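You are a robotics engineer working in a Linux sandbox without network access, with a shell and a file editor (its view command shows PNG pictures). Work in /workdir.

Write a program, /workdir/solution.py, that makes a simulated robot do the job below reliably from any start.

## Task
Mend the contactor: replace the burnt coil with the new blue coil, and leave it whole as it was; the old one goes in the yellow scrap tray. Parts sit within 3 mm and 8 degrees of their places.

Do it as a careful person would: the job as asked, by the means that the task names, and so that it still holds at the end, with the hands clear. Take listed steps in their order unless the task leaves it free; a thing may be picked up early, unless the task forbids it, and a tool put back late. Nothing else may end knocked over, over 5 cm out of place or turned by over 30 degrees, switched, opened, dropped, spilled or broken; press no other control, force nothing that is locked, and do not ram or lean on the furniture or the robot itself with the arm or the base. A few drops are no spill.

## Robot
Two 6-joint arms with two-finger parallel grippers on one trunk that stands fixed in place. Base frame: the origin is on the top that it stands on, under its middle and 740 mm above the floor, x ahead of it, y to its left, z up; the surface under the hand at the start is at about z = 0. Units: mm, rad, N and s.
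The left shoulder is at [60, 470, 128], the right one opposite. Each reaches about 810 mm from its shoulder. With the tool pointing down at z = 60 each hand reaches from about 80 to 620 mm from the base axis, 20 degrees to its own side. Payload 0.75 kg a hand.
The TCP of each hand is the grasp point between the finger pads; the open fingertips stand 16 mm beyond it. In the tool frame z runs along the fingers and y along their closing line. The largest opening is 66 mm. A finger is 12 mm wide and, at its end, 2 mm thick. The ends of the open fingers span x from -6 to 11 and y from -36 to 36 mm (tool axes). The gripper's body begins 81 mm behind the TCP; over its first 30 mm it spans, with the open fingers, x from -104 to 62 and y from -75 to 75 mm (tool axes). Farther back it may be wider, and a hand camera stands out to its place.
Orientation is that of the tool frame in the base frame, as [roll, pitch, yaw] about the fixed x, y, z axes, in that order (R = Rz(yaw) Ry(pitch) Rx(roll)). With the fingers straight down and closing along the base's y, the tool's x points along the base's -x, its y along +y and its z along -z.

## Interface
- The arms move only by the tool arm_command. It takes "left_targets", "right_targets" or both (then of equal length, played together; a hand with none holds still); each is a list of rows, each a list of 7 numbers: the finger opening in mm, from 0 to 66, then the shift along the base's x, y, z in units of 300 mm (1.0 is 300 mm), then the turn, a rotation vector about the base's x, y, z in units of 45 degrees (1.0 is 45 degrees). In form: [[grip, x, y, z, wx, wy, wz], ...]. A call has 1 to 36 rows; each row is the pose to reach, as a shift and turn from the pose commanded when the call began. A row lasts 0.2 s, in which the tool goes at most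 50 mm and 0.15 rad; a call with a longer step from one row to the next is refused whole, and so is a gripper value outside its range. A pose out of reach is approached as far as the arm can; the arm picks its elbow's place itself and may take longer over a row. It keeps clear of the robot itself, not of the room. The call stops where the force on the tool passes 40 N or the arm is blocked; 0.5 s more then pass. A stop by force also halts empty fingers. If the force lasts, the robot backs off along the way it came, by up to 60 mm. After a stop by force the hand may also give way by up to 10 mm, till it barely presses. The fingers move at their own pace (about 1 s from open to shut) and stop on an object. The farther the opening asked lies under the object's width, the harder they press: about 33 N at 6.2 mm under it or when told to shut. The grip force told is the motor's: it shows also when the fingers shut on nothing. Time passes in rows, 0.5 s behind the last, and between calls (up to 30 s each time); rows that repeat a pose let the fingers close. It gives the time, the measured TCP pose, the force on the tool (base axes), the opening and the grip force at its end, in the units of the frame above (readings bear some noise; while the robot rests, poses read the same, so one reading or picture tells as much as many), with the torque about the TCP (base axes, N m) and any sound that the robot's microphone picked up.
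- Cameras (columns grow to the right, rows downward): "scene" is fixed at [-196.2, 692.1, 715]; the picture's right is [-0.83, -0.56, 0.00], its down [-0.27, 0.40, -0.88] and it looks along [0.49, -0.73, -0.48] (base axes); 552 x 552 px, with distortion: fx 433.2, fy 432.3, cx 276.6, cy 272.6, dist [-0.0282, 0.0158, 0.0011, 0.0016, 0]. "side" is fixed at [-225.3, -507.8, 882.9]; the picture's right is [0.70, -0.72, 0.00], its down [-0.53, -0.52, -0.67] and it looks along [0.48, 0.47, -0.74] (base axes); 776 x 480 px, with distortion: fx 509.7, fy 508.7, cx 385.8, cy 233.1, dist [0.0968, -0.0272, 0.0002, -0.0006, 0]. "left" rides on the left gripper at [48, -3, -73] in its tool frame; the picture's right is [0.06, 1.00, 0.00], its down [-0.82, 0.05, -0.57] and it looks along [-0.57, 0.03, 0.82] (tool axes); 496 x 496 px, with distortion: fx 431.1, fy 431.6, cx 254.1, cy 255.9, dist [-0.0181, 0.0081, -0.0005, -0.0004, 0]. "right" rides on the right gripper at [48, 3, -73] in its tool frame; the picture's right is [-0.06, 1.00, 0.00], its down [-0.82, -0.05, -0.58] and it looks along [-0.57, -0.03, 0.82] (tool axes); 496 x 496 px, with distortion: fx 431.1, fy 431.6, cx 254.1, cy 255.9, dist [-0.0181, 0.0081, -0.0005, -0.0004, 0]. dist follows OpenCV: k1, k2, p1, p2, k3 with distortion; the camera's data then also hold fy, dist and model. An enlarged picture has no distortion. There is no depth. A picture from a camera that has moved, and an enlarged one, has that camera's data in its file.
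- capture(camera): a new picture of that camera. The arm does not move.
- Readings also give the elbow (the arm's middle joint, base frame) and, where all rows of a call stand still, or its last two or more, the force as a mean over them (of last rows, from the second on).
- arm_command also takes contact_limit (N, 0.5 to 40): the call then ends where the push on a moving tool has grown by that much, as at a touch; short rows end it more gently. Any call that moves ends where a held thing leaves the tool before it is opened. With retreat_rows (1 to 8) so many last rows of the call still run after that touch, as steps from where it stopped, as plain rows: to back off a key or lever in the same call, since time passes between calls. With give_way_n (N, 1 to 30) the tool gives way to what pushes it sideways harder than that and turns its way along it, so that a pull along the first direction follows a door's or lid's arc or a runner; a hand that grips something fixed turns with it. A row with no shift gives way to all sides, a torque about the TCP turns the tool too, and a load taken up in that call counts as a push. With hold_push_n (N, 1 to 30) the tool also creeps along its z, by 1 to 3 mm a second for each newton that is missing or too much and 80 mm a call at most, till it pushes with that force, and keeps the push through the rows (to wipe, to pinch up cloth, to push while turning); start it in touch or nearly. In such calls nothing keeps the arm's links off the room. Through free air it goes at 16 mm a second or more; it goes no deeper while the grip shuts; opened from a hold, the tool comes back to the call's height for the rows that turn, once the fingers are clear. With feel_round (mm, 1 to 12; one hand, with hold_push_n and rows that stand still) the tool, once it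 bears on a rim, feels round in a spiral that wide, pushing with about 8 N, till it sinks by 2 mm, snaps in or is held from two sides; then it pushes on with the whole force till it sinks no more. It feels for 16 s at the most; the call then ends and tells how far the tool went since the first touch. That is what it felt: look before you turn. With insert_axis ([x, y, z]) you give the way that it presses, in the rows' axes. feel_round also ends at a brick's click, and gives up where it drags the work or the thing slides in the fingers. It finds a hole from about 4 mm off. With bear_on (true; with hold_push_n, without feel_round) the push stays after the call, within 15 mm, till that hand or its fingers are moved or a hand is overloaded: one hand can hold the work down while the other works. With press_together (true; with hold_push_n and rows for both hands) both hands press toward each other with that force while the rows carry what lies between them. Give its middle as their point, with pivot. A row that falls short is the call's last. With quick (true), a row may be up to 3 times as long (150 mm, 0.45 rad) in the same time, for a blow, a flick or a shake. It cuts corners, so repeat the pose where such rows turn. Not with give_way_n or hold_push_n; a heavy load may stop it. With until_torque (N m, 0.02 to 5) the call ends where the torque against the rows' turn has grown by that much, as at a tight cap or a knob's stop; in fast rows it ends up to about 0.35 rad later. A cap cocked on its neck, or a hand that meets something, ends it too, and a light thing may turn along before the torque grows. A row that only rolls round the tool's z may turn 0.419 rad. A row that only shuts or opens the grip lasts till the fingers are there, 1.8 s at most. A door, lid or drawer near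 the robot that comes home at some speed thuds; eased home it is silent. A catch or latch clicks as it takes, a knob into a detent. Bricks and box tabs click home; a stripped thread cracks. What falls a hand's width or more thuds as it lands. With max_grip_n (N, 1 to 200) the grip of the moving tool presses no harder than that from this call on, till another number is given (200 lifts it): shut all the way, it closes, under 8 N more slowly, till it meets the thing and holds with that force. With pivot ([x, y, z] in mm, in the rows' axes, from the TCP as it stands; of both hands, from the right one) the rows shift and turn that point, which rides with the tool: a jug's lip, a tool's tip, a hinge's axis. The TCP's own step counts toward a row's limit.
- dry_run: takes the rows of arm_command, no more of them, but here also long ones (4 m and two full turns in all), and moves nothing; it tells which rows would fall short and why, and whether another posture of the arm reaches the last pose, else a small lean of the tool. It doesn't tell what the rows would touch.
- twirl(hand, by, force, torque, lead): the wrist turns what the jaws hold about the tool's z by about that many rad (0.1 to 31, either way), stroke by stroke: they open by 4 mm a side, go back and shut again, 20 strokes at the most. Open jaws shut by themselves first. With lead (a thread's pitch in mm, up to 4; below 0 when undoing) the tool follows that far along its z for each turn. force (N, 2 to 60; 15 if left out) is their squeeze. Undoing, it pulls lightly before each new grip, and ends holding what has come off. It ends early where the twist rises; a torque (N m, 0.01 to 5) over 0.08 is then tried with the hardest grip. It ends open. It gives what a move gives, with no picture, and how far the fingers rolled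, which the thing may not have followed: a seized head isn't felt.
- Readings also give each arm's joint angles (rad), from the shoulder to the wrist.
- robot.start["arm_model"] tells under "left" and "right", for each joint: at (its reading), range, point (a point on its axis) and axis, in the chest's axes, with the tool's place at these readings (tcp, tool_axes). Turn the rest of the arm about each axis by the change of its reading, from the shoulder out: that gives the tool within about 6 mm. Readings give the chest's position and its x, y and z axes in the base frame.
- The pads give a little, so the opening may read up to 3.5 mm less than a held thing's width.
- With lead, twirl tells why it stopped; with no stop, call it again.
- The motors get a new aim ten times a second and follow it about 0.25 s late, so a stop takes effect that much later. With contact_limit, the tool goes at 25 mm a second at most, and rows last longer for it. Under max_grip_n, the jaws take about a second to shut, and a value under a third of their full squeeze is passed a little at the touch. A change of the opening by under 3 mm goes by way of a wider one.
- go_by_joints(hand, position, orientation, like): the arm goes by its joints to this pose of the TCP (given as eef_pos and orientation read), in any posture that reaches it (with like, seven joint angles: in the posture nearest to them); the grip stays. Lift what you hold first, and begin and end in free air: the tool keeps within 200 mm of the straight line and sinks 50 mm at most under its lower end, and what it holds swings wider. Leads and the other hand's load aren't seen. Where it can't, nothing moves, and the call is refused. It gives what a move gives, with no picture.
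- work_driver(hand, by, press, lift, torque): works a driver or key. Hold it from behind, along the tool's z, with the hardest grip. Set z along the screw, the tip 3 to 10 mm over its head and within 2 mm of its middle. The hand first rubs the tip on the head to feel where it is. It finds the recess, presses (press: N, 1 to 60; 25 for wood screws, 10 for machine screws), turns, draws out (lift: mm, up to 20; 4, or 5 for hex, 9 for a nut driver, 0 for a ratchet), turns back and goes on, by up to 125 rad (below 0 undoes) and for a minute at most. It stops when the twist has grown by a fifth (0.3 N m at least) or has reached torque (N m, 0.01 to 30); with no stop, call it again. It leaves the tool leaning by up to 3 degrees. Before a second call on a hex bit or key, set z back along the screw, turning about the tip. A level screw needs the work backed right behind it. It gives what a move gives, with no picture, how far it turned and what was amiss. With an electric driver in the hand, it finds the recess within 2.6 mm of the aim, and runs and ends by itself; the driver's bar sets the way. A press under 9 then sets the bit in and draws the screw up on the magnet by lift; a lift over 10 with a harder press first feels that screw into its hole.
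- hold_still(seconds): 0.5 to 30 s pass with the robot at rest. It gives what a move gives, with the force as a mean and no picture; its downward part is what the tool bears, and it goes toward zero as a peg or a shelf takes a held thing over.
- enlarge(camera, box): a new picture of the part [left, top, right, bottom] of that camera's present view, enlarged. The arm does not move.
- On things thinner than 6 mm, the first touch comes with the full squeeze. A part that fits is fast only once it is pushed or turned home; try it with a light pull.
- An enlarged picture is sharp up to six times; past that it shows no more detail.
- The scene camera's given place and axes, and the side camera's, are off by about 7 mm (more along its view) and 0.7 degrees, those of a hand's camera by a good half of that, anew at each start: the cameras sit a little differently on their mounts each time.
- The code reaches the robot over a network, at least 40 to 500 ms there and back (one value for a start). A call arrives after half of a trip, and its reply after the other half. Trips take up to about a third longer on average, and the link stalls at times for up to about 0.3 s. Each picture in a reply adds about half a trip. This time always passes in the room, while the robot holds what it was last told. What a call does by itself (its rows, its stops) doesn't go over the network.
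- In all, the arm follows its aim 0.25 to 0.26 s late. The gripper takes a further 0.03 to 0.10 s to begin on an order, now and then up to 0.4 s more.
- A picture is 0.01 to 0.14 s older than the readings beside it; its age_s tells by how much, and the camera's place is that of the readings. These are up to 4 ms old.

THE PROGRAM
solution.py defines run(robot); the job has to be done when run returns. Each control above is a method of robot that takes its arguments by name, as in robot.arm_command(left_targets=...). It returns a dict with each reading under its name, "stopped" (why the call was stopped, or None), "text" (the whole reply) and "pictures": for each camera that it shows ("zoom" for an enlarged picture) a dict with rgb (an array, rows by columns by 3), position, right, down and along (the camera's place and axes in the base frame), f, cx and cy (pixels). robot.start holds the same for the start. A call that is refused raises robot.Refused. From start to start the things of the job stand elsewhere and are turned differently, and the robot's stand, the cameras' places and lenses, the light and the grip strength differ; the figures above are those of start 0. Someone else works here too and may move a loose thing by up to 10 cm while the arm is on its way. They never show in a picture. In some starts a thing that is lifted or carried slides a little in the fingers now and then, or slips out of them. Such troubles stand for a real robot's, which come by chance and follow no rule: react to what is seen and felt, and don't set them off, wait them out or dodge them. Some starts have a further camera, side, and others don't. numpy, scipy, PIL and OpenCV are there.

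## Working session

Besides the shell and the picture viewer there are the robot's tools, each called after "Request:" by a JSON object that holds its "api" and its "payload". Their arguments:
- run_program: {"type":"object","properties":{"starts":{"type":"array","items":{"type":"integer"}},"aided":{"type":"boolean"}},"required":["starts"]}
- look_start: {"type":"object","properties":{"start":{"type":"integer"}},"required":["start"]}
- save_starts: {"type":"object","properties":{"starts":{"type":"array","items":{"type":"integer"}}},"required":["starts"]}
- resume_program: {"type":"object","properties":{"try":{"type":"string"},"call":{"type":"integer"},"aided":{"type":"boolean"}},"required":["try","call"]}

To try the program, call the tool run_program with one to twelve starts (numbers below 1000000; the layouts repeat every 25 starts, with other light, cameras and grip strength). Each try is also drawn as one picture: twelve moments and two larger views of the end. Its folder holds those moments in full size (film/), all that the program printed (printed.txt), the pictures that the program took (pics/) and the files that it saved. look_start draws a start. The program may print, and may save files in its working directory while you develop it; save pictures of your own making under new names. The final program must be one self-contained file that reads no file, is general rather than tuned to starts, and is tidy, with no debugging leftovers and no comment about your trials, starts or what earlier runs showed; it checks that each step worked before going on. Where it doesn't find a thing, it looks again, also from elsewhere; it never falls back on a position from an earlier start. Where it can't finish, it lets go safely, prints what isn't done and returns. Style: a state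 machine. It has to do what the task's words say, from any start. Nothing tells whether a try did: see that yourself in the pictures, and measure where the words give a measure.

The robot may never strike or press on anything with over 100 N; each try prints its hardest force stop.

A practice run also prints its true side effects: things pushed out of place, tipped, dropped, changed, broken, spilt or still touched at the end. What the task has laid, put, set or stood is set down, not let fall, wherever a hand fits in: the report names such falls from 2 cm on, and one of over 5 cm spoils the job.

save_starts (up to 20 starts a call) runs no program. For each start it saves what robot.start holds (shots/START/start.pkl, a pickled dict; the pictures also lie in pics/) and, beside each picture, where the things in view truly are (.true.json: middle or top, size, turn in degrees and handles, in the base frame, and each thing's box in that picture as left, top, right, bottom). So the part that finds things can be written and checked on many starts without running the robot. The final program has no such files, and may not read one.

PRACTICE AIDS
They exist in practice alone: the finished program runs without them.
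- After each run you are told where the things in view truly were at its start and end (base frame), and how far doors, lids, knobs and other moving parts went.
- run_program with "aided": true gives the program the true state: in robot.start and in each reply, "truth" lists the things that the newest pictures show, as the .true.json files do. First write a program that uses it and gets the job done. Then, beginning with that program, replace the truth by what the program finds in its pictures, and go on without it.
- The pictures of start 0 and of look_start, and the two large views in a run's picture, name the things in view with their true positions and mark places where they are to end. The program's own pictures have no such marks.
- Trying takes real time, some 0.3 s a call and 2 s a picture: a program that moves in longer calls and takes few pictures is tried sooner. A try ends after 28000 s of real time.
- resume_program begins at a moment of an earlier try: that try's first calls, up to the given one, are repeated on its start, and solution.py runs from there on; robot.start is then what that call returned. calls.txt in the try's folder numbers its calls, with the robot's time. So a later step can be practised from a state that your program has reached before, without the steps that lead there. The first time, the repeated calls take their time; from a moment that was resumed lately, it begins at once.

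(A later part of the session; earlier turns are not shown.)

```bash
cd /workdir && cat src/f_job.py
```

```text
# ---------------------------------------------------------------- the job

HALF_TURN = level(yaw=math.pi)
TRAY_FLOOR = 4.0
SURVEY_POINTS = ((250, -70), (200, -270), (380, -300), (130, -30), (380, -90), (260, 100), (110, 130),
                 (260, -400), (380, 100), (110, -260), (200, 240))
MOST_SETBACKS = 10


class Thing:
    """A loose thing. Heights: `seat` and `entry` of its foot in the contactor, `grip` of the TCP over its foot."""

    def __init__(self, name, shape, size, kind, seat=None, entry=None, grip=None):
        self.name, self.shape, self.size, self.kind = name, shape, np.array(size, float), kind
        self.seat, self.entry, self.grip = seat, entry, grip
        self.pose = None


class State(Enum):
    SURVEY = auto()
    FIND = auto()
    GRASP = auto()
    LIFT = auto()
    PARK = auto()
    SCRAP = auto()
    FIT = auto()
    CHECK = auto()
    RECOVER = auto()
    FINISH = auto()
    GIVE_UP = auto()
    END = auto()


def on_level(pose, height):
    return level(*pose[:2, 3], height, yaw_of(pose))


def loose(shift, angle):
    """The doubt about a thing that lies flat."""
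    return spread([shift, shift, 0.6], np.array([0.3, 0.3, angle]) * DEG)


class Job:
    def __init__(self, robot):
        self.robot = robot
        self.left, self.right = Arm(robot, 'left'), Arm(robot, 'right')
        self.room = Room()
        self.housing = housing_shape()
        self.cover = Thing('arc cover', cover_shape(), (112, 54, 24), 'pale', 78, 85.2, 22)
        self.armature = Thing('armature', armature_shape(), (101, 32, 24), 'red', 60, 75.5, 22)
        self.retainer = Thing('retainer', retainer_shape(), (52, 36, 9), 'pale', 46, 55, 18.5)
        self.burnt = Thing('burnt coil', coil_shape('burnt', 'steel'), (50, 44, 26), 'dark', 20, 55, 29)
        self.new = Thing('new coil', coil_shape('blue', 'brass'), (50, 44, 26), 'blue', 20, 55, 29)
        self.tray = Thing('scrap tray', tray_shape(), (130, 110, 30), 'yellow')
        self.stack = [self.burnt, self.retainer, self.armature, self.cover]
        self.steps = [(self.cover, State.PARK), (self.armature, State.PARK), (self.retainer, State.PARK),
                      (self.burnt, State.SCRAP), (self.new, State.FIT), (self.retainer, State.FIT),
                      (self.armature, State.FIT), (self.cover, State.FIT)]
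        self.hand = self.right
        self.setbacks = 0
        self.surveyed = False

    @property
    def part(self):
        return self.steps[0][0]

    def run(self):
        handlers = {State.SURVEY: self.survey, State.FIND: self.find, State.GRASP: self.grasp,
                    State.LIFT: self.lift, State.PARK: self.park, State.SCRAP: self.scrap, State.FIT: self.fit,
                    State.CHECK: self.check, State.RECOVER: self.recover, State.FINISH: self.finish,
                    State.GIVE_UP: self.give_up}
        state = State.SURVEY
        while state is not State.END:
            try:
                state = handlers[state]()
            except (Setback, self.robot.Refused) as setback:
                print(f'{state.name}: {setback}')
                self.setbacks += 1
                if state is State.GIVE_UP:
                    return
                state = State.RECOVER if self.setbacks <= MOST_SETBACKS else State.GIVE_UP

    # ---- looking

    def seat(self, part):
        return raised(self.room.housing, part.seat)

    def seated(self, but=None):
        return [(part.shape, self.seat(part)) for part in self.stack if part is not but]

    def look(self, arm):
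        """A picture from a hand's camera. It measures how the load is held and recalibrates on the contactor."""
        view = arm.look()
        if arm.load:
            self.measure_hold(arm, view)
            view.hide_box(arm.pose @ arm.hold, arm.load.size)
        if arm is self.right and self.room.housing is not None and norm(view.eye - arm.landmark[:3, 3]) < 420:
            if arm.sight(view, self.housing, arm.landmark, spread(0.2, 0.05 * DEG), self.seated(), True) is not None:
                self.room.housing = arm.landmark
            if not arm.load:
                self.room.chart(view)
        return view

    def measure_hold(self, arm, view):
        tool = arm.pose
        for shift, angle in ((1.5, 2), (5, 8)):
            doubt = spread([shift, 0.7, shift], np.array([1, angle, 1]) * DEG, tool[:3, :3])
            fit = locate(view, arm.load.shape, tool @ arm.hold, doubt)
            if fit.good:
                arm.hold = inv(tool) @ fit.pose
                return
        raise Setback(f'cannot make out the {arm.load.name} in the fingers')

    def see(self, arm, view, thing, shift=4.0, angle=4.0):
        """Measures a thing near where it was last; tells whether it is there."""
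        others = [(self.housing, self.room.housing)] + self.seated(thing)
        prior = self.seat(thing) if thing in self.stack else thing.pose
        doubt = loose(1.2, 1.5) if thing in self.stack else loose(shift, angle)
        pose = arm.sight(view, thing.shape, prior, doubt, others)
        if pose is not None:
            thing.pose = on_level(pose, prior[2, 3])
        return pose is not None

    def spot(self, arm, view, thing):
        """Finds a thing anywhere on the bench in a view; tells whether it did."""
        others = [(self.housing, self.room.housing)] + self.seated(thing)
        for guess in patches(view, thing.kind, thing.size, 0):
            if self.room.leaflet_gap(guess[None, :3, 3])[0] < 0:
                continue
            square = thing.size[0] < 1.3 * thing.size[1]
            for yaw in (0, math.pi / 2) if square else (0,):
                pose = arm.sight(view, thing.shape, guess @ level(yaw=yaw), loose(5, 5), others, learn=False)
                if pose is not None:
                    if thing.pose is not None and abs(wrap(yaw_of(pose) - yaw_of(thing.pose))) > math.pi / 2:
                        pose = pose @ HALF_TURN
                    thing.pose = on_level(pose, 0)
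                    return True
        return False

    def use(self, arm):
        """Makes this the working hand, and gets the other out of its way."""
        if arm is not self.hand:
            self.rest(self.hand)
        self.hand = arm

    def rest(self, arm):
        self.room.travel(arm, downward(arm.shoulder[0] + 250, 0.85 * arm.shoulder[1], 230, 0))

    def overlook(self, point):
        """A wide view of a point on the bench from whichever hand gets there, or None."""
        for arm in [self.hand] if self.hand.load else [self.right, self.left]:
            pose = self.room.viewpoint(arm, np.r_[point, 0], 290, (12 if arm.load else 24) * DEG)
            if pose is not None:
                self.use(arm)
                self.room.travel(arm, pose)
                return self.look(arm)
        return None

    def leads(self, thing):
        """Points of the bench worth a look: where the thing was, where fixed cameras hint, and all over."""
        last = [] if thing.pose is None else [thing.pose[:2, 3]]
        yield from last
        for camera in [name for name in ('scene', 'side') if name in self.robot.start['pictures']]:
            view = View(self.robot.capture(camera=camera)['pictures'][camera])
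            for guess in patches(view, thing.kind, thing.size, 0, 2):
                if self.room.leaflet_gap(guess[None, :3, 3])[0] > -20:
                    yield guess[:2, 3]
        yield from sorted(SURVEY_POINTS, key=lambda point: sum(norm(point - place) for place in last))

    def search(self, thing):
        for point in self.leads(thing):
            view = self.overlook(point)
            if view and self.spot(self.hand, view, thing):
                return
        raise Setback(f'cannot find the {thing.name}')

    def find_contactor(self):
        arm, whole = self.right, self.housing
        for part in self.stack:
            whole = whole.joined(part.shape, part.seat)
        for point in SURVEY_POINTS:
            pose = self.room.viewpoint(arm, np.r_[point, 50], 270, 26 * DEG)
            if pose is None:
                continue
            self.room.travel(arm, pose)
            view = arm.look()
            for guess in patches(view, 'pale', self.cover.size, self.cover.seat, 5):
                facing = guess[:2, 0] @ (arm.shoulder[:2] - guess[:2, 3]) > 0
                arm.set_landmark(on_level(guess if facing else guess @ HALF_TURN, 0))
                if arm.sight(view, whole, arm.landmark, spread(0.2, 0.05 * DEG), (), True) is not None:
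                    self.room.housing = arm.landmark
                    return
        raise Setback('cannot find the contactor')

    # ---- planning

    def grasps(self, part, pose, arms, leans=(0,)):
        """The ways to take a part that lies at a pose, as (room to spare, arm, tool pose)."""
        inside = pose[2, 3] > 10 and norm(pose[:2, 3] - self.room.housing[:2, 3]) < 15
        for arm, flip, lean in itertools.product(arms, (np.eye(4), HALF_TURN), leans):
            tips = pose @ flip @ frame(turn([0, lean * DEG, 0]), (0, 0, part.grip - FINGERTIP + abs(lean) / 12))
            tool = tips @ DOWN @ frame(pos=(-3, 0, -FINGERTIP))
            spare = min(self.room.margin(arm, tool, not inside), self.room.margin(arm, raised(tool, 55)))
            yield spare, arm, tool

    def choose_grasp(self, part):
        """The right hand upright and the part's own way round if that has room, else whatever has most."""
        upright = list(self.grasps(part, part.pose, [self.right]))
        if part is self.new:
            upright.sort(key=lambda way: abs(way[1].wrist_roll(way[2])) - min(way[0], 25) / 8)
        options = upright + sorted(self.grasps(part, part.pose, [self.left]), key=lambda way: -way[0])
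        options.append(max(self.grasps(part, part.pose, [self.right, self.left], (0, -15, 15, -28, 28)),
                           key=lambda way: way[0]))
        spare, arm, tool = next((way for way in options if way[0] >= 0), options[-1])
        if spare < -20:
            raise Setback(f'no hand can reach the {part.name}')
        return arm, inv(part.pose) @ tool

    def choose_place(self, arm):
        """Bare bench for the load, where the right hand can take it up again with ease."""
        part, options = arm.load, []
        half = np.maximum(part.size[:2] / 2 + 14, (40, 50))
        footprint = np.array(list(itertools.product(*(np.linspace(-end, end, 15) for end in half), (0,))))
        for place, yaw in itertools.product(MAP[::6, ::6].reshape(-1, 2), (0, -45, 45, 90)):
            pose = level(*place, 0, yaw_of(self.room.housing) + yaw * DEG)
            if not self.room.is_bare(place) or not self.room.is_bare(apply(pose, footprint)).all():
                continue
            if self.room.margin(self.right, downward(*place, 60, math.pi / 2), False) < -60:
                continue
            for pose in (pose, pose @ HALF_TURN) if part is self.new else (pose,):
                tool = pose @ inv(arm.hold)
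                again = [way[0] for way in self.grasps(part, pose, [self.right])]
                spare = min(self.room.margin(arm, tool), self.room.margin(arm, raised(tool, 55)),
                            max(again) if part is self.new else again[0])
                distance = norm(place - self.room.housing[:2, 3])
                turned = abs(arm.wrist_roll(tool) - arm.wrist_roll(arm.pose))
                options.append((min(spare, 50) - 0.15 * abs(distance - 180) - 5 * turned, spare, pose))
        _, spare, pose = max(options, key=lambda option: option[0] + 100 * (option[1] > 0), default=(0, -99, None))
        if spare < -10:
            raise Setback(f'no bare place for the {part.name}')
        return pose

    def take_place(self, thing):
        local = (MAP - thing.pose[:2, 3]) @ thing.pose[:2, :2]
        self.room.bare &= (abs(local) > thing.size[:2] / 2 + 5).any(2)

    # ---- handling

    def align(self, arm, goal, tolerance, tries):
        """Moves the load to goal(), looking after each move."""
        for _ in range(tries):
            arm.move(goal() @ inv(arm.hold), 10)
            self.look(arm)
            error = gap(arm.pose @ arm.hold, goal())
            if max(norm(error[:2]), abs(error[2]) / 3, 40 * norm(error[3:])) < tolerance:
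                return

    def lower_onto(self, arm, pose):
        """Sets the load down at a pose on a flat surface; tells whether it came to rest there."""
        arm.move(raised(pose, 34) @ inv(arm.hold), 12)
        self.look(arm)
        arm.follow(arm.line(arm.pose, raised(pose, 8) @ inv(arm.hold), 5), contact_limit=16)
        arm.press(3, 1.6)
        if (arm.pose @ arm.hold)[2, 3] > pose[2, 3] + 6.5:
            self.look(arm)
            arm.press(3, 1.6)
        return (arm.pose @ arm.hold)[2, 3] < pose[2, 3] + 6.5

    def withdraw(self, arm):
        arm.let_go()
        arm.move(raised(arm.pose, 32), 8)

    def inspect(self, arm, pose, part):
        """A view of a part from a little behind and above the hand's way of holding it."""
        tool = downward(*pose[:2, 3], pose[2, 3] + part.size[2] + 65, heading_of(arm.pose))
        self.room.travel(arm, tool @ frame(pos=(35, 0, 0)))
        return self.look(arm)

    # ---- states

    def survey(self):
        self.rest(self.left)
        self.find_contactor()
        middle = self.room.housing[:3, 3]
        self.room.travel(self.right, self.room.housing @ frame(pos=(110, 0, 185)) @ DOWN)
        self.look(self.right)
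        for side in (0, -100, 60):
            self.room.travel(self.right, downward(middle[0] - 40, middle[1] + side, 230, 0))
            if self.room.find_leaflet(self.look(self.right)):
                break
        for point in SURVEY_POINTS[1:4]:
            view = self.overlook(point)
            for thing in (self.tray, self.new):
                if view and thing.pose is None:
                    self.spot(self.hand, view, thing)
        for thing in (self.tray, self.new):
            if thing.pose is None:
                self.search(thing)
        self.surveyed = True
        return State.FIND

    def find(self):
        """Brings a hand over the step's part and measures where that is."""
        part = self.part
        if part in self.stack:
            part.pose = self.seat(part)
        for _ in range(3):
            arm, self.approach = self.choose_grasp(part)
            self.use(arm)
            self.room.travel(arm, raised(part.pose @ self.approach @ frame(pos=(30, 0, 0)), 65))
            view = self.look(arm)
            if self.see(arm, view, part, 6, 5):
                return State.GRASP
            if part in self.stack:
                raise Setback(f'cannot make out the {part.name} in the contactor')
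            if not self.spot(arm, view, part):
                self.search(part)
        raise Setback(f'cannot get a close look at the {part.name}')

    def grasp(self):
        arm, part = self.hand, self.part
        hover = part.size[2] - part.grip + FINGERTIP + 12
        for height, tolerance in ((hover, 3.0), (0, 1.6)):
            for _ in range(4):
                target = raised(part.pose @ self.approach, height)
                if height:
                    arm.move(target, 15)
                elif arm.follow(arm.line(arm.pose, target, 5), contact_limit=20):
                    raise Setback(f'the fingers met something at the {part.name}')
                arm.settle(target, tolerance, 2)
                if not self.see(arm, self.look(arm), part, 2, 2):
                    raise Setback(f'the {part.name} is no longer under the hand')
                if miss(arm.pose, raised(part.pose @ self.approach, height)) < tolerance + 0.6:
                    break
        arm.set_fingers(0)
        if abs(arm.reading('opening') + 1 - part.size[1]) > 4:
            raise Setback(f'the fingers did not get the {part.name}')
        arm.load, arm.hold = part, inv(self.approach)
        return State.LIFT

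    def lift(self):
        arm, part = self.hand, self.part
        if part in self.stack:
            self.stack.remove(part)
            self.room.top = HOUSING[2]
            arm.move(raised(arm.pose, part.entry - part.seat + 8), 4)
        else:
            arm.move(raised(arm.pose, 25), 6)
        self.look(arm)
        ideal = DOWN @ frame(pos=(0, 0, -part.grip))
        flip = HALF_TURN if arm.hold[0, 0] < 0 else np.eye(4)
        arm.hold = arm.hold @ flip
        awkward = arm is self.left or miss(arm.hold, ideal) > 9
        return State.PARK if awkward and self.steps[0][1] is State.FIT else self.steps[0][1]

    def park(self):
        arm, part = self.hand, self.part
        for _ in range(3):
            place = self.choose_place(arm)
            self.room.travel(arm, place @ inv(arm.hold))
            landed = self.lower_onto(arm, place)
            part.pose = place
            self.take_place(part)
            if landed:
                self.withdraw(arm)
                part.pose = on_level(part.pose, 0)
                return State.CHECK if self.steps[0][1] is State.PARK else State.FIND
        raise Setback(f'something is in the way of the {part.name}')

    def scrap(self):
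        arm, tray = self.hand, self.tray
        for _ in range(3):
            options = [raised(tray.pose @ level(*shift, 0, yaw * DEG), TRAY_FLOOR)
                       for shift in itertools.product((-12, 0, 12), (-6, 0, 6)) for yaw in range(0, 360, 30)]
            place = max(options, key=lambda pose: self.ease_of(arm, pose @ inv(arm.hold)))
            self.room.travel(arm, raised(place, 70) @ inv(arm.hold))
            offset, view = inv(tray.pose) @ place, self.look(arm)
            if self.see(arm, view, tray, 6, 4):
                self.room.travel(arm, tray.pose @ offset @ inv(arm.hold))
                if self.see(arm, self.look(arm), tray, 3, 3) and self.lower_onto(arm, tray.pose @ offset):
                    self.withdraw(arm)
                    self.burnt.pose = on_level(self.burnt.pose, TRAY_FLOOR)
                    return State.CHECK
            elif not self.spot(arm, view, tray):
                self.search(tray)
        raise Setback('cannot set the burnt coil down in the tray')

    def ease_of(self, arm, tool):
        spare = min(self.room.margin(arm, tool), self.room.margin(arm, raised(tool, 55)))
        return min(spare, 30) - 6 * abs(arm.wrist_roll(tool) - arm.wrist_roll(arm.pose))

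    def fit(self):
        arm, part = self.hand, self.part
        self.room.travel(arm, self.seat(part) @ inv(arm.hold))
        self.align(arm, lambda: raised(self.room.housing, part.entry + 22), 2.5, 2)
        for attempt in range(4):
            self.align(arm, lambda: raised(self.room.housing, part.entry + 5), 0.8, 6)
            arm.sounds = ''
            arm.press(5, 1.2 + (part.entry - part.seat) / 14)
            left = self.depth_left(arm)
            if left > part.entry - part.seat - 2.5:
                arm.press(8, 0.4, feel_round=3 + attempt)
                left = self.depth_left(arm)
            for force in (10, 18):
                if left > 1.5 or part is self.cover and 'snap' not in arm.sounds:
                    arm.press(force, 2.0)
                    left = self.depth_left(arm)
            if left < 1.5 and (part is not self.cover or 'snap' in arm.sounds):
                self.withdraw(arm)
                self.stack.append(part)
                self.room.top = max(HOUSING[2], part.seat + part.size[2])
                return State.CHECK
        raise Setback(f'the {part.name} does not go in')

    def depth_left(self, arm):
        self.look(arm)
        return (arm.pose @ arm.hold)[2, 3] - arm.load.seat

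    def check(self):
        """Looks whether the part is where the step was to bring it."""
        arm, (part, goal) = self.hand, self.steps[0]
        view = self.inspect(arm, part.pose, part)
        if not self.see(arm, view, part, 3, 3):
            if part in self.stack:
                self.stack.remove(part)
            raise Setback(f'the {part.name} is not where it was put')
        if goal is State.FIT and norm(part.pose[:2, 3] - self.room.housing[:2, 3]) > 1.8:
            raise Setback(f'the {part.name} sits off its place')
        self.steps.pop(0)
        self.setbacks = 0
        return State.FIND if self.steps else State.FINISH

    def recover(self):
        arm = self.hand
        if not self.surveyed:
            return State.SURVEY
        if not self.steps:
            return State.FINISH
        if arm.load:
            return State.PARK
        self.withdraw(arm)
        return State.FIND

    def finish(self):
        self.rest(self.right)
        print('The contactor is mended and the burnt coil lies in the scrap tray.')
        return State.END

    def give_up(self):
        print('Not done: ' + ', '.join(f'{goal.name.lower()} the {part.name}' for part, goal in self.steps))
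        if self.hand.load:
            for _ in range(2):
                self.hand.press(3, 5.0)
        self.withdraw(self.hand)
        self.rest(self.hand)
        return State.END


def run(robot):
    Job(robot).run()
```

```bash
cd /workdir && cat build.sh dev/trace.py && ls tools runs shots view && cat tools/lib.py tools/rep.py tools/show.py tools/hold.py
```

```text
#!/bin/bash
cd /workdir; cat src/*.py > solution.py; [ "$1" = final ] || cat dev/trace.py >> solution.py; python -m py_compile solution.py && wc -l solution.py


# ==== development tracing (not part of the final program)
import pickle as _pk, time as _tm, traceback as _tb, sys as _sys
np.set_printoptions(precision=1, suppress=True, linewidth=200)
_L = dict(views=[], fits=[], lines=[]); _J = [None]; _T = [0, None]
def _say(*a): _L['lines'].append(f'{_T[0]:6.1f} ' + ' '.join(str(x) for x in a))
def _f(p): return f'({p[0,3]:.1f} {p[1,3]:.1f} {p[2,3]:.1f} y{yaw_of(p)/DEG:.1f} t{min(tilt_of(p),math.pi-tilt_of(p))/DEG:.1f})'
def _name(shape):
    j = _J[0]
    for k, v in (vars(j).items() if j else ()):
        if v is shape or getattr(v, 'shape', None) is shape: return k
    return 'whole' if len(shape.boxes) else 'fingers'
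_vi = View.__init__
def _vinit(self, pic):
    _vi(self, pic); self.n = len(_L['views'])
    _L['views'].append(dict(jpg=cv2.imencode('.jpg', self.rgb, [1, 97])[1], focal=self.focal, centre=self.centre, truth=_T[1], t=_T[0]))
View.__init__ = _vinit
_loc = locate
def locate(view, shape, prior, cov, others=(), **k):
    f = _loc(view, shape, prior, cov, others, **k)
    if f.count:
        g = gap(prior, f.pose)
        _L['fits'].append(dict(n=view.n, name=_name(shape), cam=view.pose.copy(), pose=f.pose, prior=prior, cov=cov, sup=f.support, count=f.count,
                               free=np.packbits(view.free), others=[(_name(s), p) for s, p in others]))
        _say(f'   v{view.n} {_name(shape)} {f.support:.2f}/{f.count}', _f(f.pose), f'd {norm(g[:3]):.1f} {norm(g[3:])/DEG:.1f} m{g@np.linalg.solve(cov,g):.0f}')
    return f
_cmd = Arm.command
def _command(self, steps, **o):
    try: return _cmd(self, steps, **o)
    finally:
        _T[0] = self.reply['t']
        _say(f' {self.side[0]} #{_N[0]} {_sys._getframe(1).f_code.co_name[:6]} n{len(steps)} g{self.grip:.0f}', _f(self.pose), f"o{self.reading('opening'):.1f} F", np.array(self.reading('ft_force')),
             ' '.join(f'{k[:4]}={v}' for k, v in o.items() if k != 'insert_axis'), (self.reply['stopped'] or '')[:150],
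             ' | '.join(l for l in self.reply['text'].split('\n') if not l.startswith(('left', 'right', 'chest', 't:', 'stopped', 'truth')))[:260])
Arm.command = _command
def _wrap(name):
    fn = getattr(Job, name)
    def w(self, *a):
        _J[0] = self; _say('==', name.upper(), self.steps[0][0].name if self.steps else '')
        try: return fn(self, *a)
        except Exception as e: _say('!!', repr(e)); raise
    setattr(Job, name, w)
for _s in State:
    if hasattr(Job, _s.name.lower()): _wrap(_s.name.lower())
_N = [0]
class _Robot:
    def __init__(s, r): s.r = r; s.start = r.start; s.Refused = r.Refused
    def __getattr__(s, k):
        def call(**a):
            _N[0] += 1; r = getattr(s.r, k)(**a)
            if 'truth' in r:
                if k == 'capture':
                    for t in r['truth']:
                        if 'centre' in t and any(w in t['name'] for w in ('coil', 'arc', 'armat', 'tray')):
                            key = t['name']; val = (t['centre'], t['yaw'], t.get('tilt'))
                            if _TR.get(key) != val: _TR[key] = val; _say('      TRUE', key, *val)
                _T[1] = r['truth']
            return r
        return call
_TR = {}
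_run = run
def run(robot):
    t0 = _tm.process_time()
    try: _run(_Robot(robot))
    except Exception: print(_tb.format_exc()[-900:]); _say(_tb.format_exc())
    j = _J[0]
    if j: _L['room'] = dict(vars(j.room)); _say('offsets', j.right.state[:6] / DEG, j.left.state[:6] / DEG)
    _say('cpu', round(_tm.process_time() - t0), 'pictures', len(_L['views']))
    open('trace.txt', 'w').write('\n'.join(_L['lines'])); _pk.dump(_L, open('log.pkl', 'wb'))
runs:
003_start5
004_start0
005_start0
006_start0
007_start1
007_start14
007_start20
007_start7
008_start14
008_start20
008_start7
009_start0
010_start1
010_start12
010_start16
010_start2
010_start3
010_start5
010_start7
010_start9

shots:
0
1
10
11
12
13
14
15
16
17
18
19
2
20
21
22
23
24
3
4
5
6
7
8
9

tools:
ba.py
crop.py
draw.py
fing.py
fric.py
hold.py
kin.py
kin2.py
lib.py
m2.py
map.py
mont.py
rep.py
show.py
summ.py
t1.py
t2.py
t3.py
t4.py
t5.py
tags.py

view:
a.png
b.png
import sys,pickle,time,re,glob,json,types
sys.path[:0]=['/workdir/tools']
V=types.ModuleType('V')
for f in sorted(glob.glob('/workdir/src/*.py')): exec(compile(open(f).read(),f,'exec'),V.__dict__)
globals().update({k:v for k,v in V.__dict__.items() if not k.startswith('__')})
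from mont import mont
from draw import draw
np.set_printoptions(precision=2,suppress=True,linewidth=200)
def pose(r,h): return frame(Rotation.from_euler('xyz',r[h+'_orientation']).as_matrix(),r[h+'_eef_pos'])
def truths(s):
    T={}
    for f in glob.glob(f'/workdir/shots/{s%25}/pics/*.true.json'):
        for t in json.load(open(f))['things']:
            if 'centre' in t and not ('leaflet' in t['name'] and t['centre'][1]>250): T[t['name']]=t
    return T
KC=dict(bench=(0,120,0),dark=(60,60,60),pale=(255,255,255),red=(0,0,255),blue=(255,0,0),yellow=(0,255,255))
def kimg(v):
    im=np.zeros(v.rgb.shape,np.uint8); im[:]=(200,0,200)
    for k,c in KC.items(): im[v.kinds()[k]]=c
    im[v.free==0]=0; return im
import sys,glob,re
for d in sorted(glob.glob(f'/workdir/runs/{sys.argv[1]}*'),key=lambda x:(x.split('/')[-1][:3],int(x.split('start')[1]))):
    try: L=open(d+'/trace.txt').read().split('\n')
    except Exception: print(d,'no trace'); continue
    fits=[(m[1],float(m[2]),int(m[3]),float(m[4])) for l in L if (m:=re.search(r'v\d+ (\w+) ([\d.]+)/(\d+).* m(\d+)',l))]
    low={}
    for n,s,c,m in fits:
        if c>=40 and s<0.66: low[n]=low.get(n,0)+1
    print(d.split('/')[-1],L[-1].strip(),'feel',sum('feel=' in l for l in L),'left',sum(' l #' in l for l in L),'low',low)
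    st=''
    for l in L:
        if '==' in l: st=l.split('== ')[1]
        if '!!' in l or ('heard' in l and not re.search('heard: (pop|snap)$',l.strip())) or ('stopped' in l and 'feel=' not in l): print('    ',st,'|',re.sub(r'\s+',' ',l)[:230])
from lib import *
# show.py run cols scale n[:name] ...
SH=dict(housing=housing_shape(),cover=cover_shape(),armature=armature_shape(),retainer=retainer_shape(),burnt=coil_shape('burnt','steel'),new=coil_shape('blue','brass'),tray=tray_shape())
def load(run): return pickle.load(open(glob.glob(f'/workdir/runs/{run}')[0]+'/log.pkl','rb'))
def view(L,n,f=None):
    d=L['views'][n]; F=[x for x in L['fits'] if x['n']==n]; f=f or (F[-1] if F else None); T=f['cam'] if f else np.eye(4)
    v=View(dict(rgb=cv2.imdecode(d['jpg'],1),f=d['focal'][0],fy=d['focal'][1],cx=d['centre'][0],cy=d['centre'][1],right=T[:3,0],down=T[:3,1],along=T[:3,2],position=T[:3,3]))
    if f: v.free=np.unpackbits(f['free'])[:v.free.size].reshape(v.free.shape).copy()
    return v
if __name__=='__main__':
    ims=[]
    for a in sys.argv[3:]:
        if 'start' in a: L=load(a); continue
        n,_,name=a.partition(':'); n=int(n); F=[x for x in L['fits'] if x['n']==n and x['name']==name]
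        f=max(F,key=lambda x:x['sup']*x['count']) if F else None; v=view(L,n,f)
        ims.append(draw(V,v,[(SH[name],f['pose'])] if f else [],float(sys.argv[2]),0.75,text=f"{a} "+(f"{f['sup']:.2f}/{f['count']}" if f else '')))
    cv2.imwrite('/workdir/view/a.png',mont(ims,int(sys.argv[1])))
from lib import *
# in-hand pose history in the camera frame, relative to the first fit of each carry
from show import load
for run in sys.argv[1:]:
    L=load(run); lines=L['lines']; print(run); held=None
    byn={}
    for f in L['fits']: byn.setdefault((f['n'],f['name']),[]).append(f)
    names={'arc cover':'cover','armature':'armature','retainer':'retainer','burnt coil':'burnt','new coil':'new'}
    out='';last=None
    for l in lines:
        t=float(l[:6]) if l[:6].strip().replace('.','').isdigit() else 0
        if '== LIFT' in l: held=names[l.split('LIFT ')[1]]; t0=t; last=None; out=f'  {held} @{t:.0f}:'; op=None
        elif held and (m:=re.search(r'v(\d+) '+held,l)):
            f=byn[(int(m[1]),held)][-1]
            H=inv(f['cam'])@f['pose']; P=inv(f['cam'])@f['prior'] if last is None else last
            g=gap(np.eye(4),inv(P)@H); last=H
            if norm(g[:3])>1.2 or norm(g[3:])>1.5*DEG: out+=f' [+{t-t0:.0f}s {g[0]:.1f},{g[1]:.1f},{g[2]:.1f} p{g[4]/DEG:.0f}]'
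        elif held and 'slipped' in l: print(out,f'OUT +{t-t0:.0f}s'); held=None
        elif held and ' g66 ' in l: print(out,f'end +{t-t0:.0f}s'); held=None
```

```bash
cd /workdir && ls runs/010_start2 runs/010_start2/pics | head -60 && cat runs/010_start2/trace.txt | head -120; nproc; free -g
```

```text
runs/010_start2:
calls.txt
film
film.png
log.pkl
pics
printed.txt
solution.py
trace.txt

runs/010_start2/pics:
000_left.json
000_left.png
000_right.json
000_right.png
000_scene.json
000_scene.png
000_side.json
000_side.png
005_right.json
005_right.png
008_right.json
008_right.png
010_right.json
010_right.png
013_right.json
013_right.png
016_right.json
016_right.png
020_right.json
020_right.png
023_right.json
023_right.png
026_right.json
026_right.png
030_right.json
030_right.png
033_right.json
033_right.png
036_right.json
036_right.png
041_right.json
041_right.png
050_right.json
050_right.png
054_right.json
054_right.png
057_right.json
057_right.png
061_right.json
061_right.png
065_right.json
065_right.png
071_right.json
071_right.png
079_right.json
079_right.png
083_right.json
083_right.png
086_right.json
   0.0    v0 fingers 0.89/159 (344.3 54.3 251.4 y179.5 t0.9) d 5.4 0.2 m3
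   0.0    v1 fingers 0.99/182 (426.4 -394.7 249.8 y-179.9 t0.7) d 3.3 0.2 m1
   0.0 == SURVEY arc cover
   4.5  l #1 follow n12 g66 (311.2 401.7 238.6 y-180.0 t0.7) o66.2 F [ 3.9 -1.4  2.1]   
   5.4  l #2 follow n1 g66 (308.7 399.5 230.8 y180.0 t0.7) o66.2 F [ 3.5 -0.8  2.1]   
   8.5  r #3 follow n12 g66 (205.4 -144.4 248.9 y-119.9 t0.3) o65.9 F [-1.9 -3.5 -2.6]   
   8.5       TRUE new blue coil [236.0, 95.0, 13.0] -149.0 0
   8.5       TRUE white coil retainer [250.0, -70.0, 51.0] -90.0 0
   8.5       TRUE grey arc cover [250.0, -70.0, 90.0] -90.0 0
   8.5       TRUE burnt coil [250.0, -70.0, 33.0] -90.0 0
   8.5       TRUE yellow scrap tray [202.0, -289.0, 15.0] -69.0 0
   8.5    v2 whole 0.94/752 (257.9 -53.6 5.0 y-88.2 t3.4) d 5.9 3.8 m5
  13.0  r #5 follow n6 g66 (239.9 -173.8 181.6 y-90.1 t0.7) o65.9 F [2.3 3.5 1.9]   
  13.0    v3 housing 0.90/209 (239.6 -65.8 0.5 y-89.6 t0.1) d 1.1 0.1 m1
  17.2  r #7 follow n14 g66 (202.0 -66.6 227.3 y-179.4 t2.5) o65.9 F [-1.9 -5.4 -2.9]   
  17.2    v4 housing 0.96/266 (238.3 -65.8 -0.3 y-89.3 t0.2) d 1.3 0.2 m1
  20.0  r #9 follow n7 g66 (127.3 -229.0 220.8 y149.9 t0.7) o65.9 F [0.6 3.4 2.1]   
  20.0    v5 housing 0.89/84 (237.7 -66.5 -0.2 y-89.5 t0.1) d 1.3 0.1 m0
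  20.0    v5 tray 0.82/184 (193.0 -288.2 -1.6 y111.5 t0.4) d 4.7 1.6 m2
  23.7  r #11 follow n8 g66 (337.0 -222.3 216.0 y120.1 t1.6) o65.9 F [-3.  -2.7 -2.8]   
  24.6  r #12 follow n1 g66 (339.5 -228.0 214.2 y119.5 t0.1) o65.9 F [4.2 3.  1.2]   
  29.2  r #14 follow n18 g66 (91.7 -111.4 217.5 y-120.7 t2.6) o65.9 F [ 0.2 -4.2 -3.2]   
  30.0  r #15 follow n1 g66 (89.2 -100.1 210.9 y-120.3 t0.9) o65.9 F [ 0.4 -2.1  0.4]   
  30.0       TRUE red armature [250.0, -70.0, 72.0] -90.0 0
  30.0    v7 housing 0.94/278 (239.5 -67.4 -0.2 y-89.8 t0.1) d 0.7 0.1 m0
  30.0    v7 new 0.97/181 (223.4 97.8 0.3 y32.1 t0.1) d 18.6 7.9 m11
  30.0 == FIND arc cover
  33.2  r #17 follow n6 g66 (233.0 -92.5 163.6 y-90.3 t1.9) o65.9 F [-1.7 -3.2 -1.6]   
  34.0  r #18 follow n1 g66 (240.9 -91.2 166.5 y-89.8 t0.5) o65.9 F [-1.9 -4.8 -1. ]   
  34.0    v8 housing 0.94/75 (238.5 -67.7 0.2 y-89.8 t0.1) d 1.1 0.1 m1
  34.0    v8 cover 0.92/340 (239.0 -66.9 77.5 y-89.9 t0.1) d 0.5 0.1 m0
  34.0 == GRASP arc cover
  37.1  r #20 follow n4 g66 (239.6 -66.0 129.9 y-89.9 t0.2) o65.9 F [-1.3 -3.8  0.4]   
  37.1    v9 housing 1.00/24 (239.7 -66.8 -0.1 y-89.9 t0.0) d 0.6 0.0 m1
  37.1    v9 cover 0.93/272 (239.7 -66.4 77.7 y-89.8 t0.1) d 0.8 0.1 m0
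  40.3  r #22 follow n7 g66 (239.6 -60.8 102.7 y-90.1 t0.3) o65.9 F [0.2 0.7 0.8] cont=20  
  41.2  r #23 follow n1 g66 (237.9 -62.8 97.8 y-89.6 t0.3) o65.9 F [2.4 4.7 1.1]   
  42.0  r #24 follow n1 g66 (239.9 -65.4 97.4 y-89.9 t0.2) o65.9 F [2.6 5.7 0.8]   
  42.0    v10 cover 0.94/263 (239.3 -66.6 78.2 y-89.9 t0.1) d 0.4 0.1 m0
  43.7  r #26 follow n1 g66 (239.3 -64.7 99.4 y-90.1 t0.2) o65.9 F [-0.3  0.  -2.9] cont=20  
  43.7    v11 cover 0.91/264 (239.2 -66.5 77.9 y-89.8 t0.0) d 0.4 0.0 m0
  46.2  r #28 set_fi n2 g0 (239.6 -63.7 102.1 y-90.2 t0.1) o53.5 F [-1.1 -1.2  0.6]   heard: pop
  46.2 == LIFT arc cover
  47.7  r #29 follow n4 g0 (238.3 -65.2 111.9 y-90.1 t0.8) o53.5 F [ 0.2  0.1 -3.4]   
  47.7       TRUE grey arc cover [249.0, -71.0, 101.0] -90.0 1
  47.7    v12 cover 0.92/248 (238.2 -68.1 89.0 y-89.8 t0.8) d 1.0 0.3 m1
  47.7 == PARK arc cover
  51.6  r #31 follow n2 g0 (238.8 -64.5 123.2 y-90.1 t0.8) o53.5 F [-0.2  0.1 -3.3]   
  54.0  r #32 follow n9 g0 (138.1 67.5 110.8 y-89.4 t0.9) o53.5 F [-1.  -8.7 -3.6]   
  55.7  r #33 follow n5 g0 (134.9 66.3 60.0 y-90.4 t0.5) o53.5 F [-0.5  1.1  0.8]   
  55.7       TRUE grey arc cover [147.0, 61.0, 49.0] -90.0 1
  55.7    v13 cover 0.92/248 (135.0 63.8 37.1 y-90.1 t0.4) d 0.1 0.2 m0
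  58.1  r #35 follow n6 g0 (134.4 68.5 31.3 y-90.5 t0.2) o53.5 F [0.3 0.7 0.2] cont=16  
  60.3  r #36 press n8 g0 (134.8 69.0 22.6 y-90.5 t0.2) o53.5 F [ 0.5 -0.3  3.9] hold=3  
  61.5  r #37 set_fi n2 g66 (134.7 68.8 22.4 y-90.5 t0.3) o66.5 F [0.  0.3 1.4]   
  63.0  r #38 follow n4 g66 (134.1 68.5 46.4 y-90.3 t1.2) o66.5 F [ 0.5  1.1 -3.2]   
  63.0 == CHECK arc cover
  64.2  r #39 follow n3 g66 (135.2 69.1 70.5 y-90.0 t1.2) o66.5 F [ 1.  -0.3 -3.1]   
  65.4  r #40 follow n3 g66 (134.4 33.9 107.0 y-90.5 t0.4) o66.5 F [0.9 8.1 1.1]   
  65.4       TRUE grey arc cover [146.0, 64.0, 12.0] -90.0 0
  65.4    v14 housing 1.00/15 (238.5 -67.1 -0.1 y-89.9 t0.0) d 0.4 0.0 m0
  65.4    v14 cover 0.93/342 (134.4 66.4 -0.9 y-90.2 t0.2) d 1.0 0.2 m1
  65.4 == FIND armature
  68.5  r #42 follow n7 g66 (238.9 -89.0 152.5 y-90.0 t1.8) o66.5 F [ 2.2  5.9 -0.5]   
  69.3  r #43 follow n1 g66 (238.9 -94.3 148.3 y-90.1 t0.1) o66.5 F [1.6 3.9 0.1]   
  69.3    v15 housing 0.91/436 (239.4 -66.4 0.7 y-89.9 t0.1) d 1.2 0.1 m1
  69.3    v15 armature 0.90/256 (238.9 -67.0 60.5 y-90.0 t0.1) d 0.5 0.2 m1
  69.3 == GRASP armature
  72.0  r #45 follow n4 g66 (238.5 -68.6 113.8 y-90.2 t0.4) o66.5 F [-2.5 -3.8 -0.3]   
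  72.8  r #46 follow n1 g66 (238.7 -64.3 111.2 y-90.0 t0.2) o66.5 F [-2. -4.  0.]   
  72.8    v16 housing 0.98/268 (238.8 -67.9 -0.2 y-89.9 t0.1) d 0.8 0.1 m1
  72.8    v16 armature 0.90/221 (238.8 -67.3 60.4 y-89.9 t0.1) d 0.4 0.1 m1
  75.9  r #48 follow n6 g66 (239.3 -62.4 84.3 y-90.1 t0.5) o66.5 F [0.7 0.8 1.3] cont=20  
  76.7  r #49 follow n1 g66 (239.7 -63.4 81.3 y-90.0 t0.3) o66.5 F [-0.6  1.4  2.6]   
  76.7    v17 housing 0.91/247 (239.1 -66.5 0.3 y-89.9 t0.0) d 0.7 0.0 m2
  76.7    v17 armature 0.83/222 (238.8 -67.2 60.6 y-89.8 t0.1) d 0.6 0.2 m1
  79.5  r #51 set_fi n2 g0 (238.5 -65.4 79.0 y-89.6 t0.5) o31.7 F [ 1.6 -0.7  3.4]   
  79.5 == LIFT armature
  81.3  r #52 follow n6 g0 (238.5 -65.8 95.9 y-89.7 t1.2) o31.7 F [-0.4  0.1 -5.3]   
  81.3       TRUE red armature [250.0, -71.0, 89.0] -90.0 1
  81.3    v18 armature 0.78/195 (238.4 -67.6 76.7 y-89.9 t0.3) d 3.2 1.1 m5
  81.3    v18 housing 0.98/78 (238.9 -67.3 -0.3 y-89.8 t0.0) d 0.3 0.1 m1
  81.3 == PARK armature
  85.5  r #54 follow n3 g0 (237.9 -63.7 120.5 y-89.6 t1.2) o31.7 F [ 0.4  1.1 -4.1]   
  89.5  r #55 follow n17 g0 (312.7 -388.7 87.2 y-90.0 t3.4) o31.7 F [ 2.5  1.6 -0.8]   
  90.8  r #56 follow n2 g0 (314.5 -399.0 75.1 y-89.9 t1.0) o31.7 F [ 0.7 -0.3  0.9]   
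  91.8  r #57 follow n2 g0 (314.8 -399.3 52.8 y-90.1 t1.4) o31.7 F [ 1.  -0.2  0.8]   
  91.8       TRUE red armature [325.0, -404.0, 45.0] -90.0 1
  91.8    v19 armature 0.81/195 (314.8 -400.8 33.0 y-90.1 t0.3) d 0.7 0.4 m0
  94.2  r #59 follow n5 g0 (315.7 -398.6 27.5 y-89.9 t1.6) o31.7 F [0.5 0.1 0.5] cont=16  
  96.4  r #60 press n8 g0 (315.5 -398.8 20.0 y-90.0 t1.7) o31.7 F [ 0.4 -0.3  4.2] hold=3  
  97.8  r #61 set_fi n2 g66 (314.6 -398.9 17.9 y-89.9 t1.6) o65.4 F [ 0.5 -0.8  2.4]   
  99.2  r #62 follow n4 g66 (315.6 -396.9 48.7 y-89.4 t1.5) o65.4 F [-1.1 -0.1 -2.9]   
  99.2 == CHECK armature
 100.3  r #63 follow n2 g66 (315.3 -396.5 71.5 y-89.2 t1.3) o65.4 F [-0.3 -0.8 -3.6]   
 101.5  r #64 follow n3 g66 (315.5 -433.0 87.9 y-89.5 t0.7) o65.4 F [ 0.   0.  -2.6]   
 101.5       TRUE red armature [325.0, -404.0, 12.0] -90.0 0
 101.5    v20 armature 0.97/258 (316.2 -400.3 0.4 y-90.1 t0.1) d 0.6 0.1 m0
 101.5 == FIND retainer
 105.3  r #66 follow n12 g66 (244.5 -108.2 130.9 y-89.5 t3.6) o65.4 F [-0.9 -4.6 -0.5]   
 106.3  r #67 follow n2 g66 (240.1 -92.0 124.7 y-89.8 t0.8) o65.4 F [-1.4 -4.1 -0.4]   
 106.3    v21 housing 0.86/509 (239.4 -67.1 0.1 y-89.8 t0.1) d 0.6 0.1 m0
 106.3    v21 retainer 0.96/140 (238.8 -67.4 46.3 y-89.7 t0.0) d 0.4 0.1 m0
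 106.3 == GRASP retainer
 108.7  r #69 follow n4 g66 (238.1 -64.9 84.0 y-90.1 t0.3) o65.4 F [-1.5 -4.1 -0.9]   
 108.7    v22 housing 0.94/353 (238.9 -67.2 0.5 y-89.9 t0.1) d 0.6 0.1 m1
 108.7    v22 retainer 0.94/140 (238.8 -67.3 46.1 y-89.9 t0.0) d 0.3 0.0 m0
 111.2  r #71 follow n4 g66 (239.1 -62.8 66.1 y-89.9 t0.6) o65.4 F [0.5 1.5 1.8] cont=20  
 112.1  r #72 follow n1 g66 (237.9 -65.1 63.1 y-89.9 t0.3) o65.4 F [-0.4 -0.7 -0.1]   
 112.9  r #73 follow n1 g66 (238.3 -64.1 64.0 y-89.9 t0.3) o65.4 F [-0.7 -1.9 -0.2]   
 112.9    v23 housing 0.89/343 (238.7 -67.5 -0.0 y-89.9 t0.1) d 0.5 0.1 m1
 112.9    v23 retainer 0.92/140 (238.8 -67.2 45.8 y-89.9 t0.0) d 0.3 0.0 m0
 115.9  r #75 set_fi n2 g0 (239.2 -63.5 64.1 y-89.3 t0.1) o34.9 F [-1.8 -4.1  1.1]   
 115.9 == LIFT retainer
 117.5  r #76 follow n5 g0 (238.8 -64.0 75.7 y-89.7 t0.5) o34.9 F [ 0.6 -0.2 -2.7]   
 117.5       TRUE white coil retainer [250.0, -71.0, 62.0] -90.0 0
 117.5    v24 retainer 0.88/121 (238.6 -67.5 57.2 y-89.6 t0.4) d 0.4 0.2 m0
 117.5    v24 housing 0.88/211 (238.8 -66.8 -0.2 y-89.8 t0.0) d 0.3 0.0 m0
 117.5 == PARK retainer
 121.7  r #78 follow n4 g0 (240.1 -62.0 120.0 y-89.6 t0.5) o34.9 F [ 0.2  0.7 -2.9]   
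2
               total        used        free      shared  buff/cache   available
Mem:               3           0           3           0           0           3
Swap:              0           0           0
```

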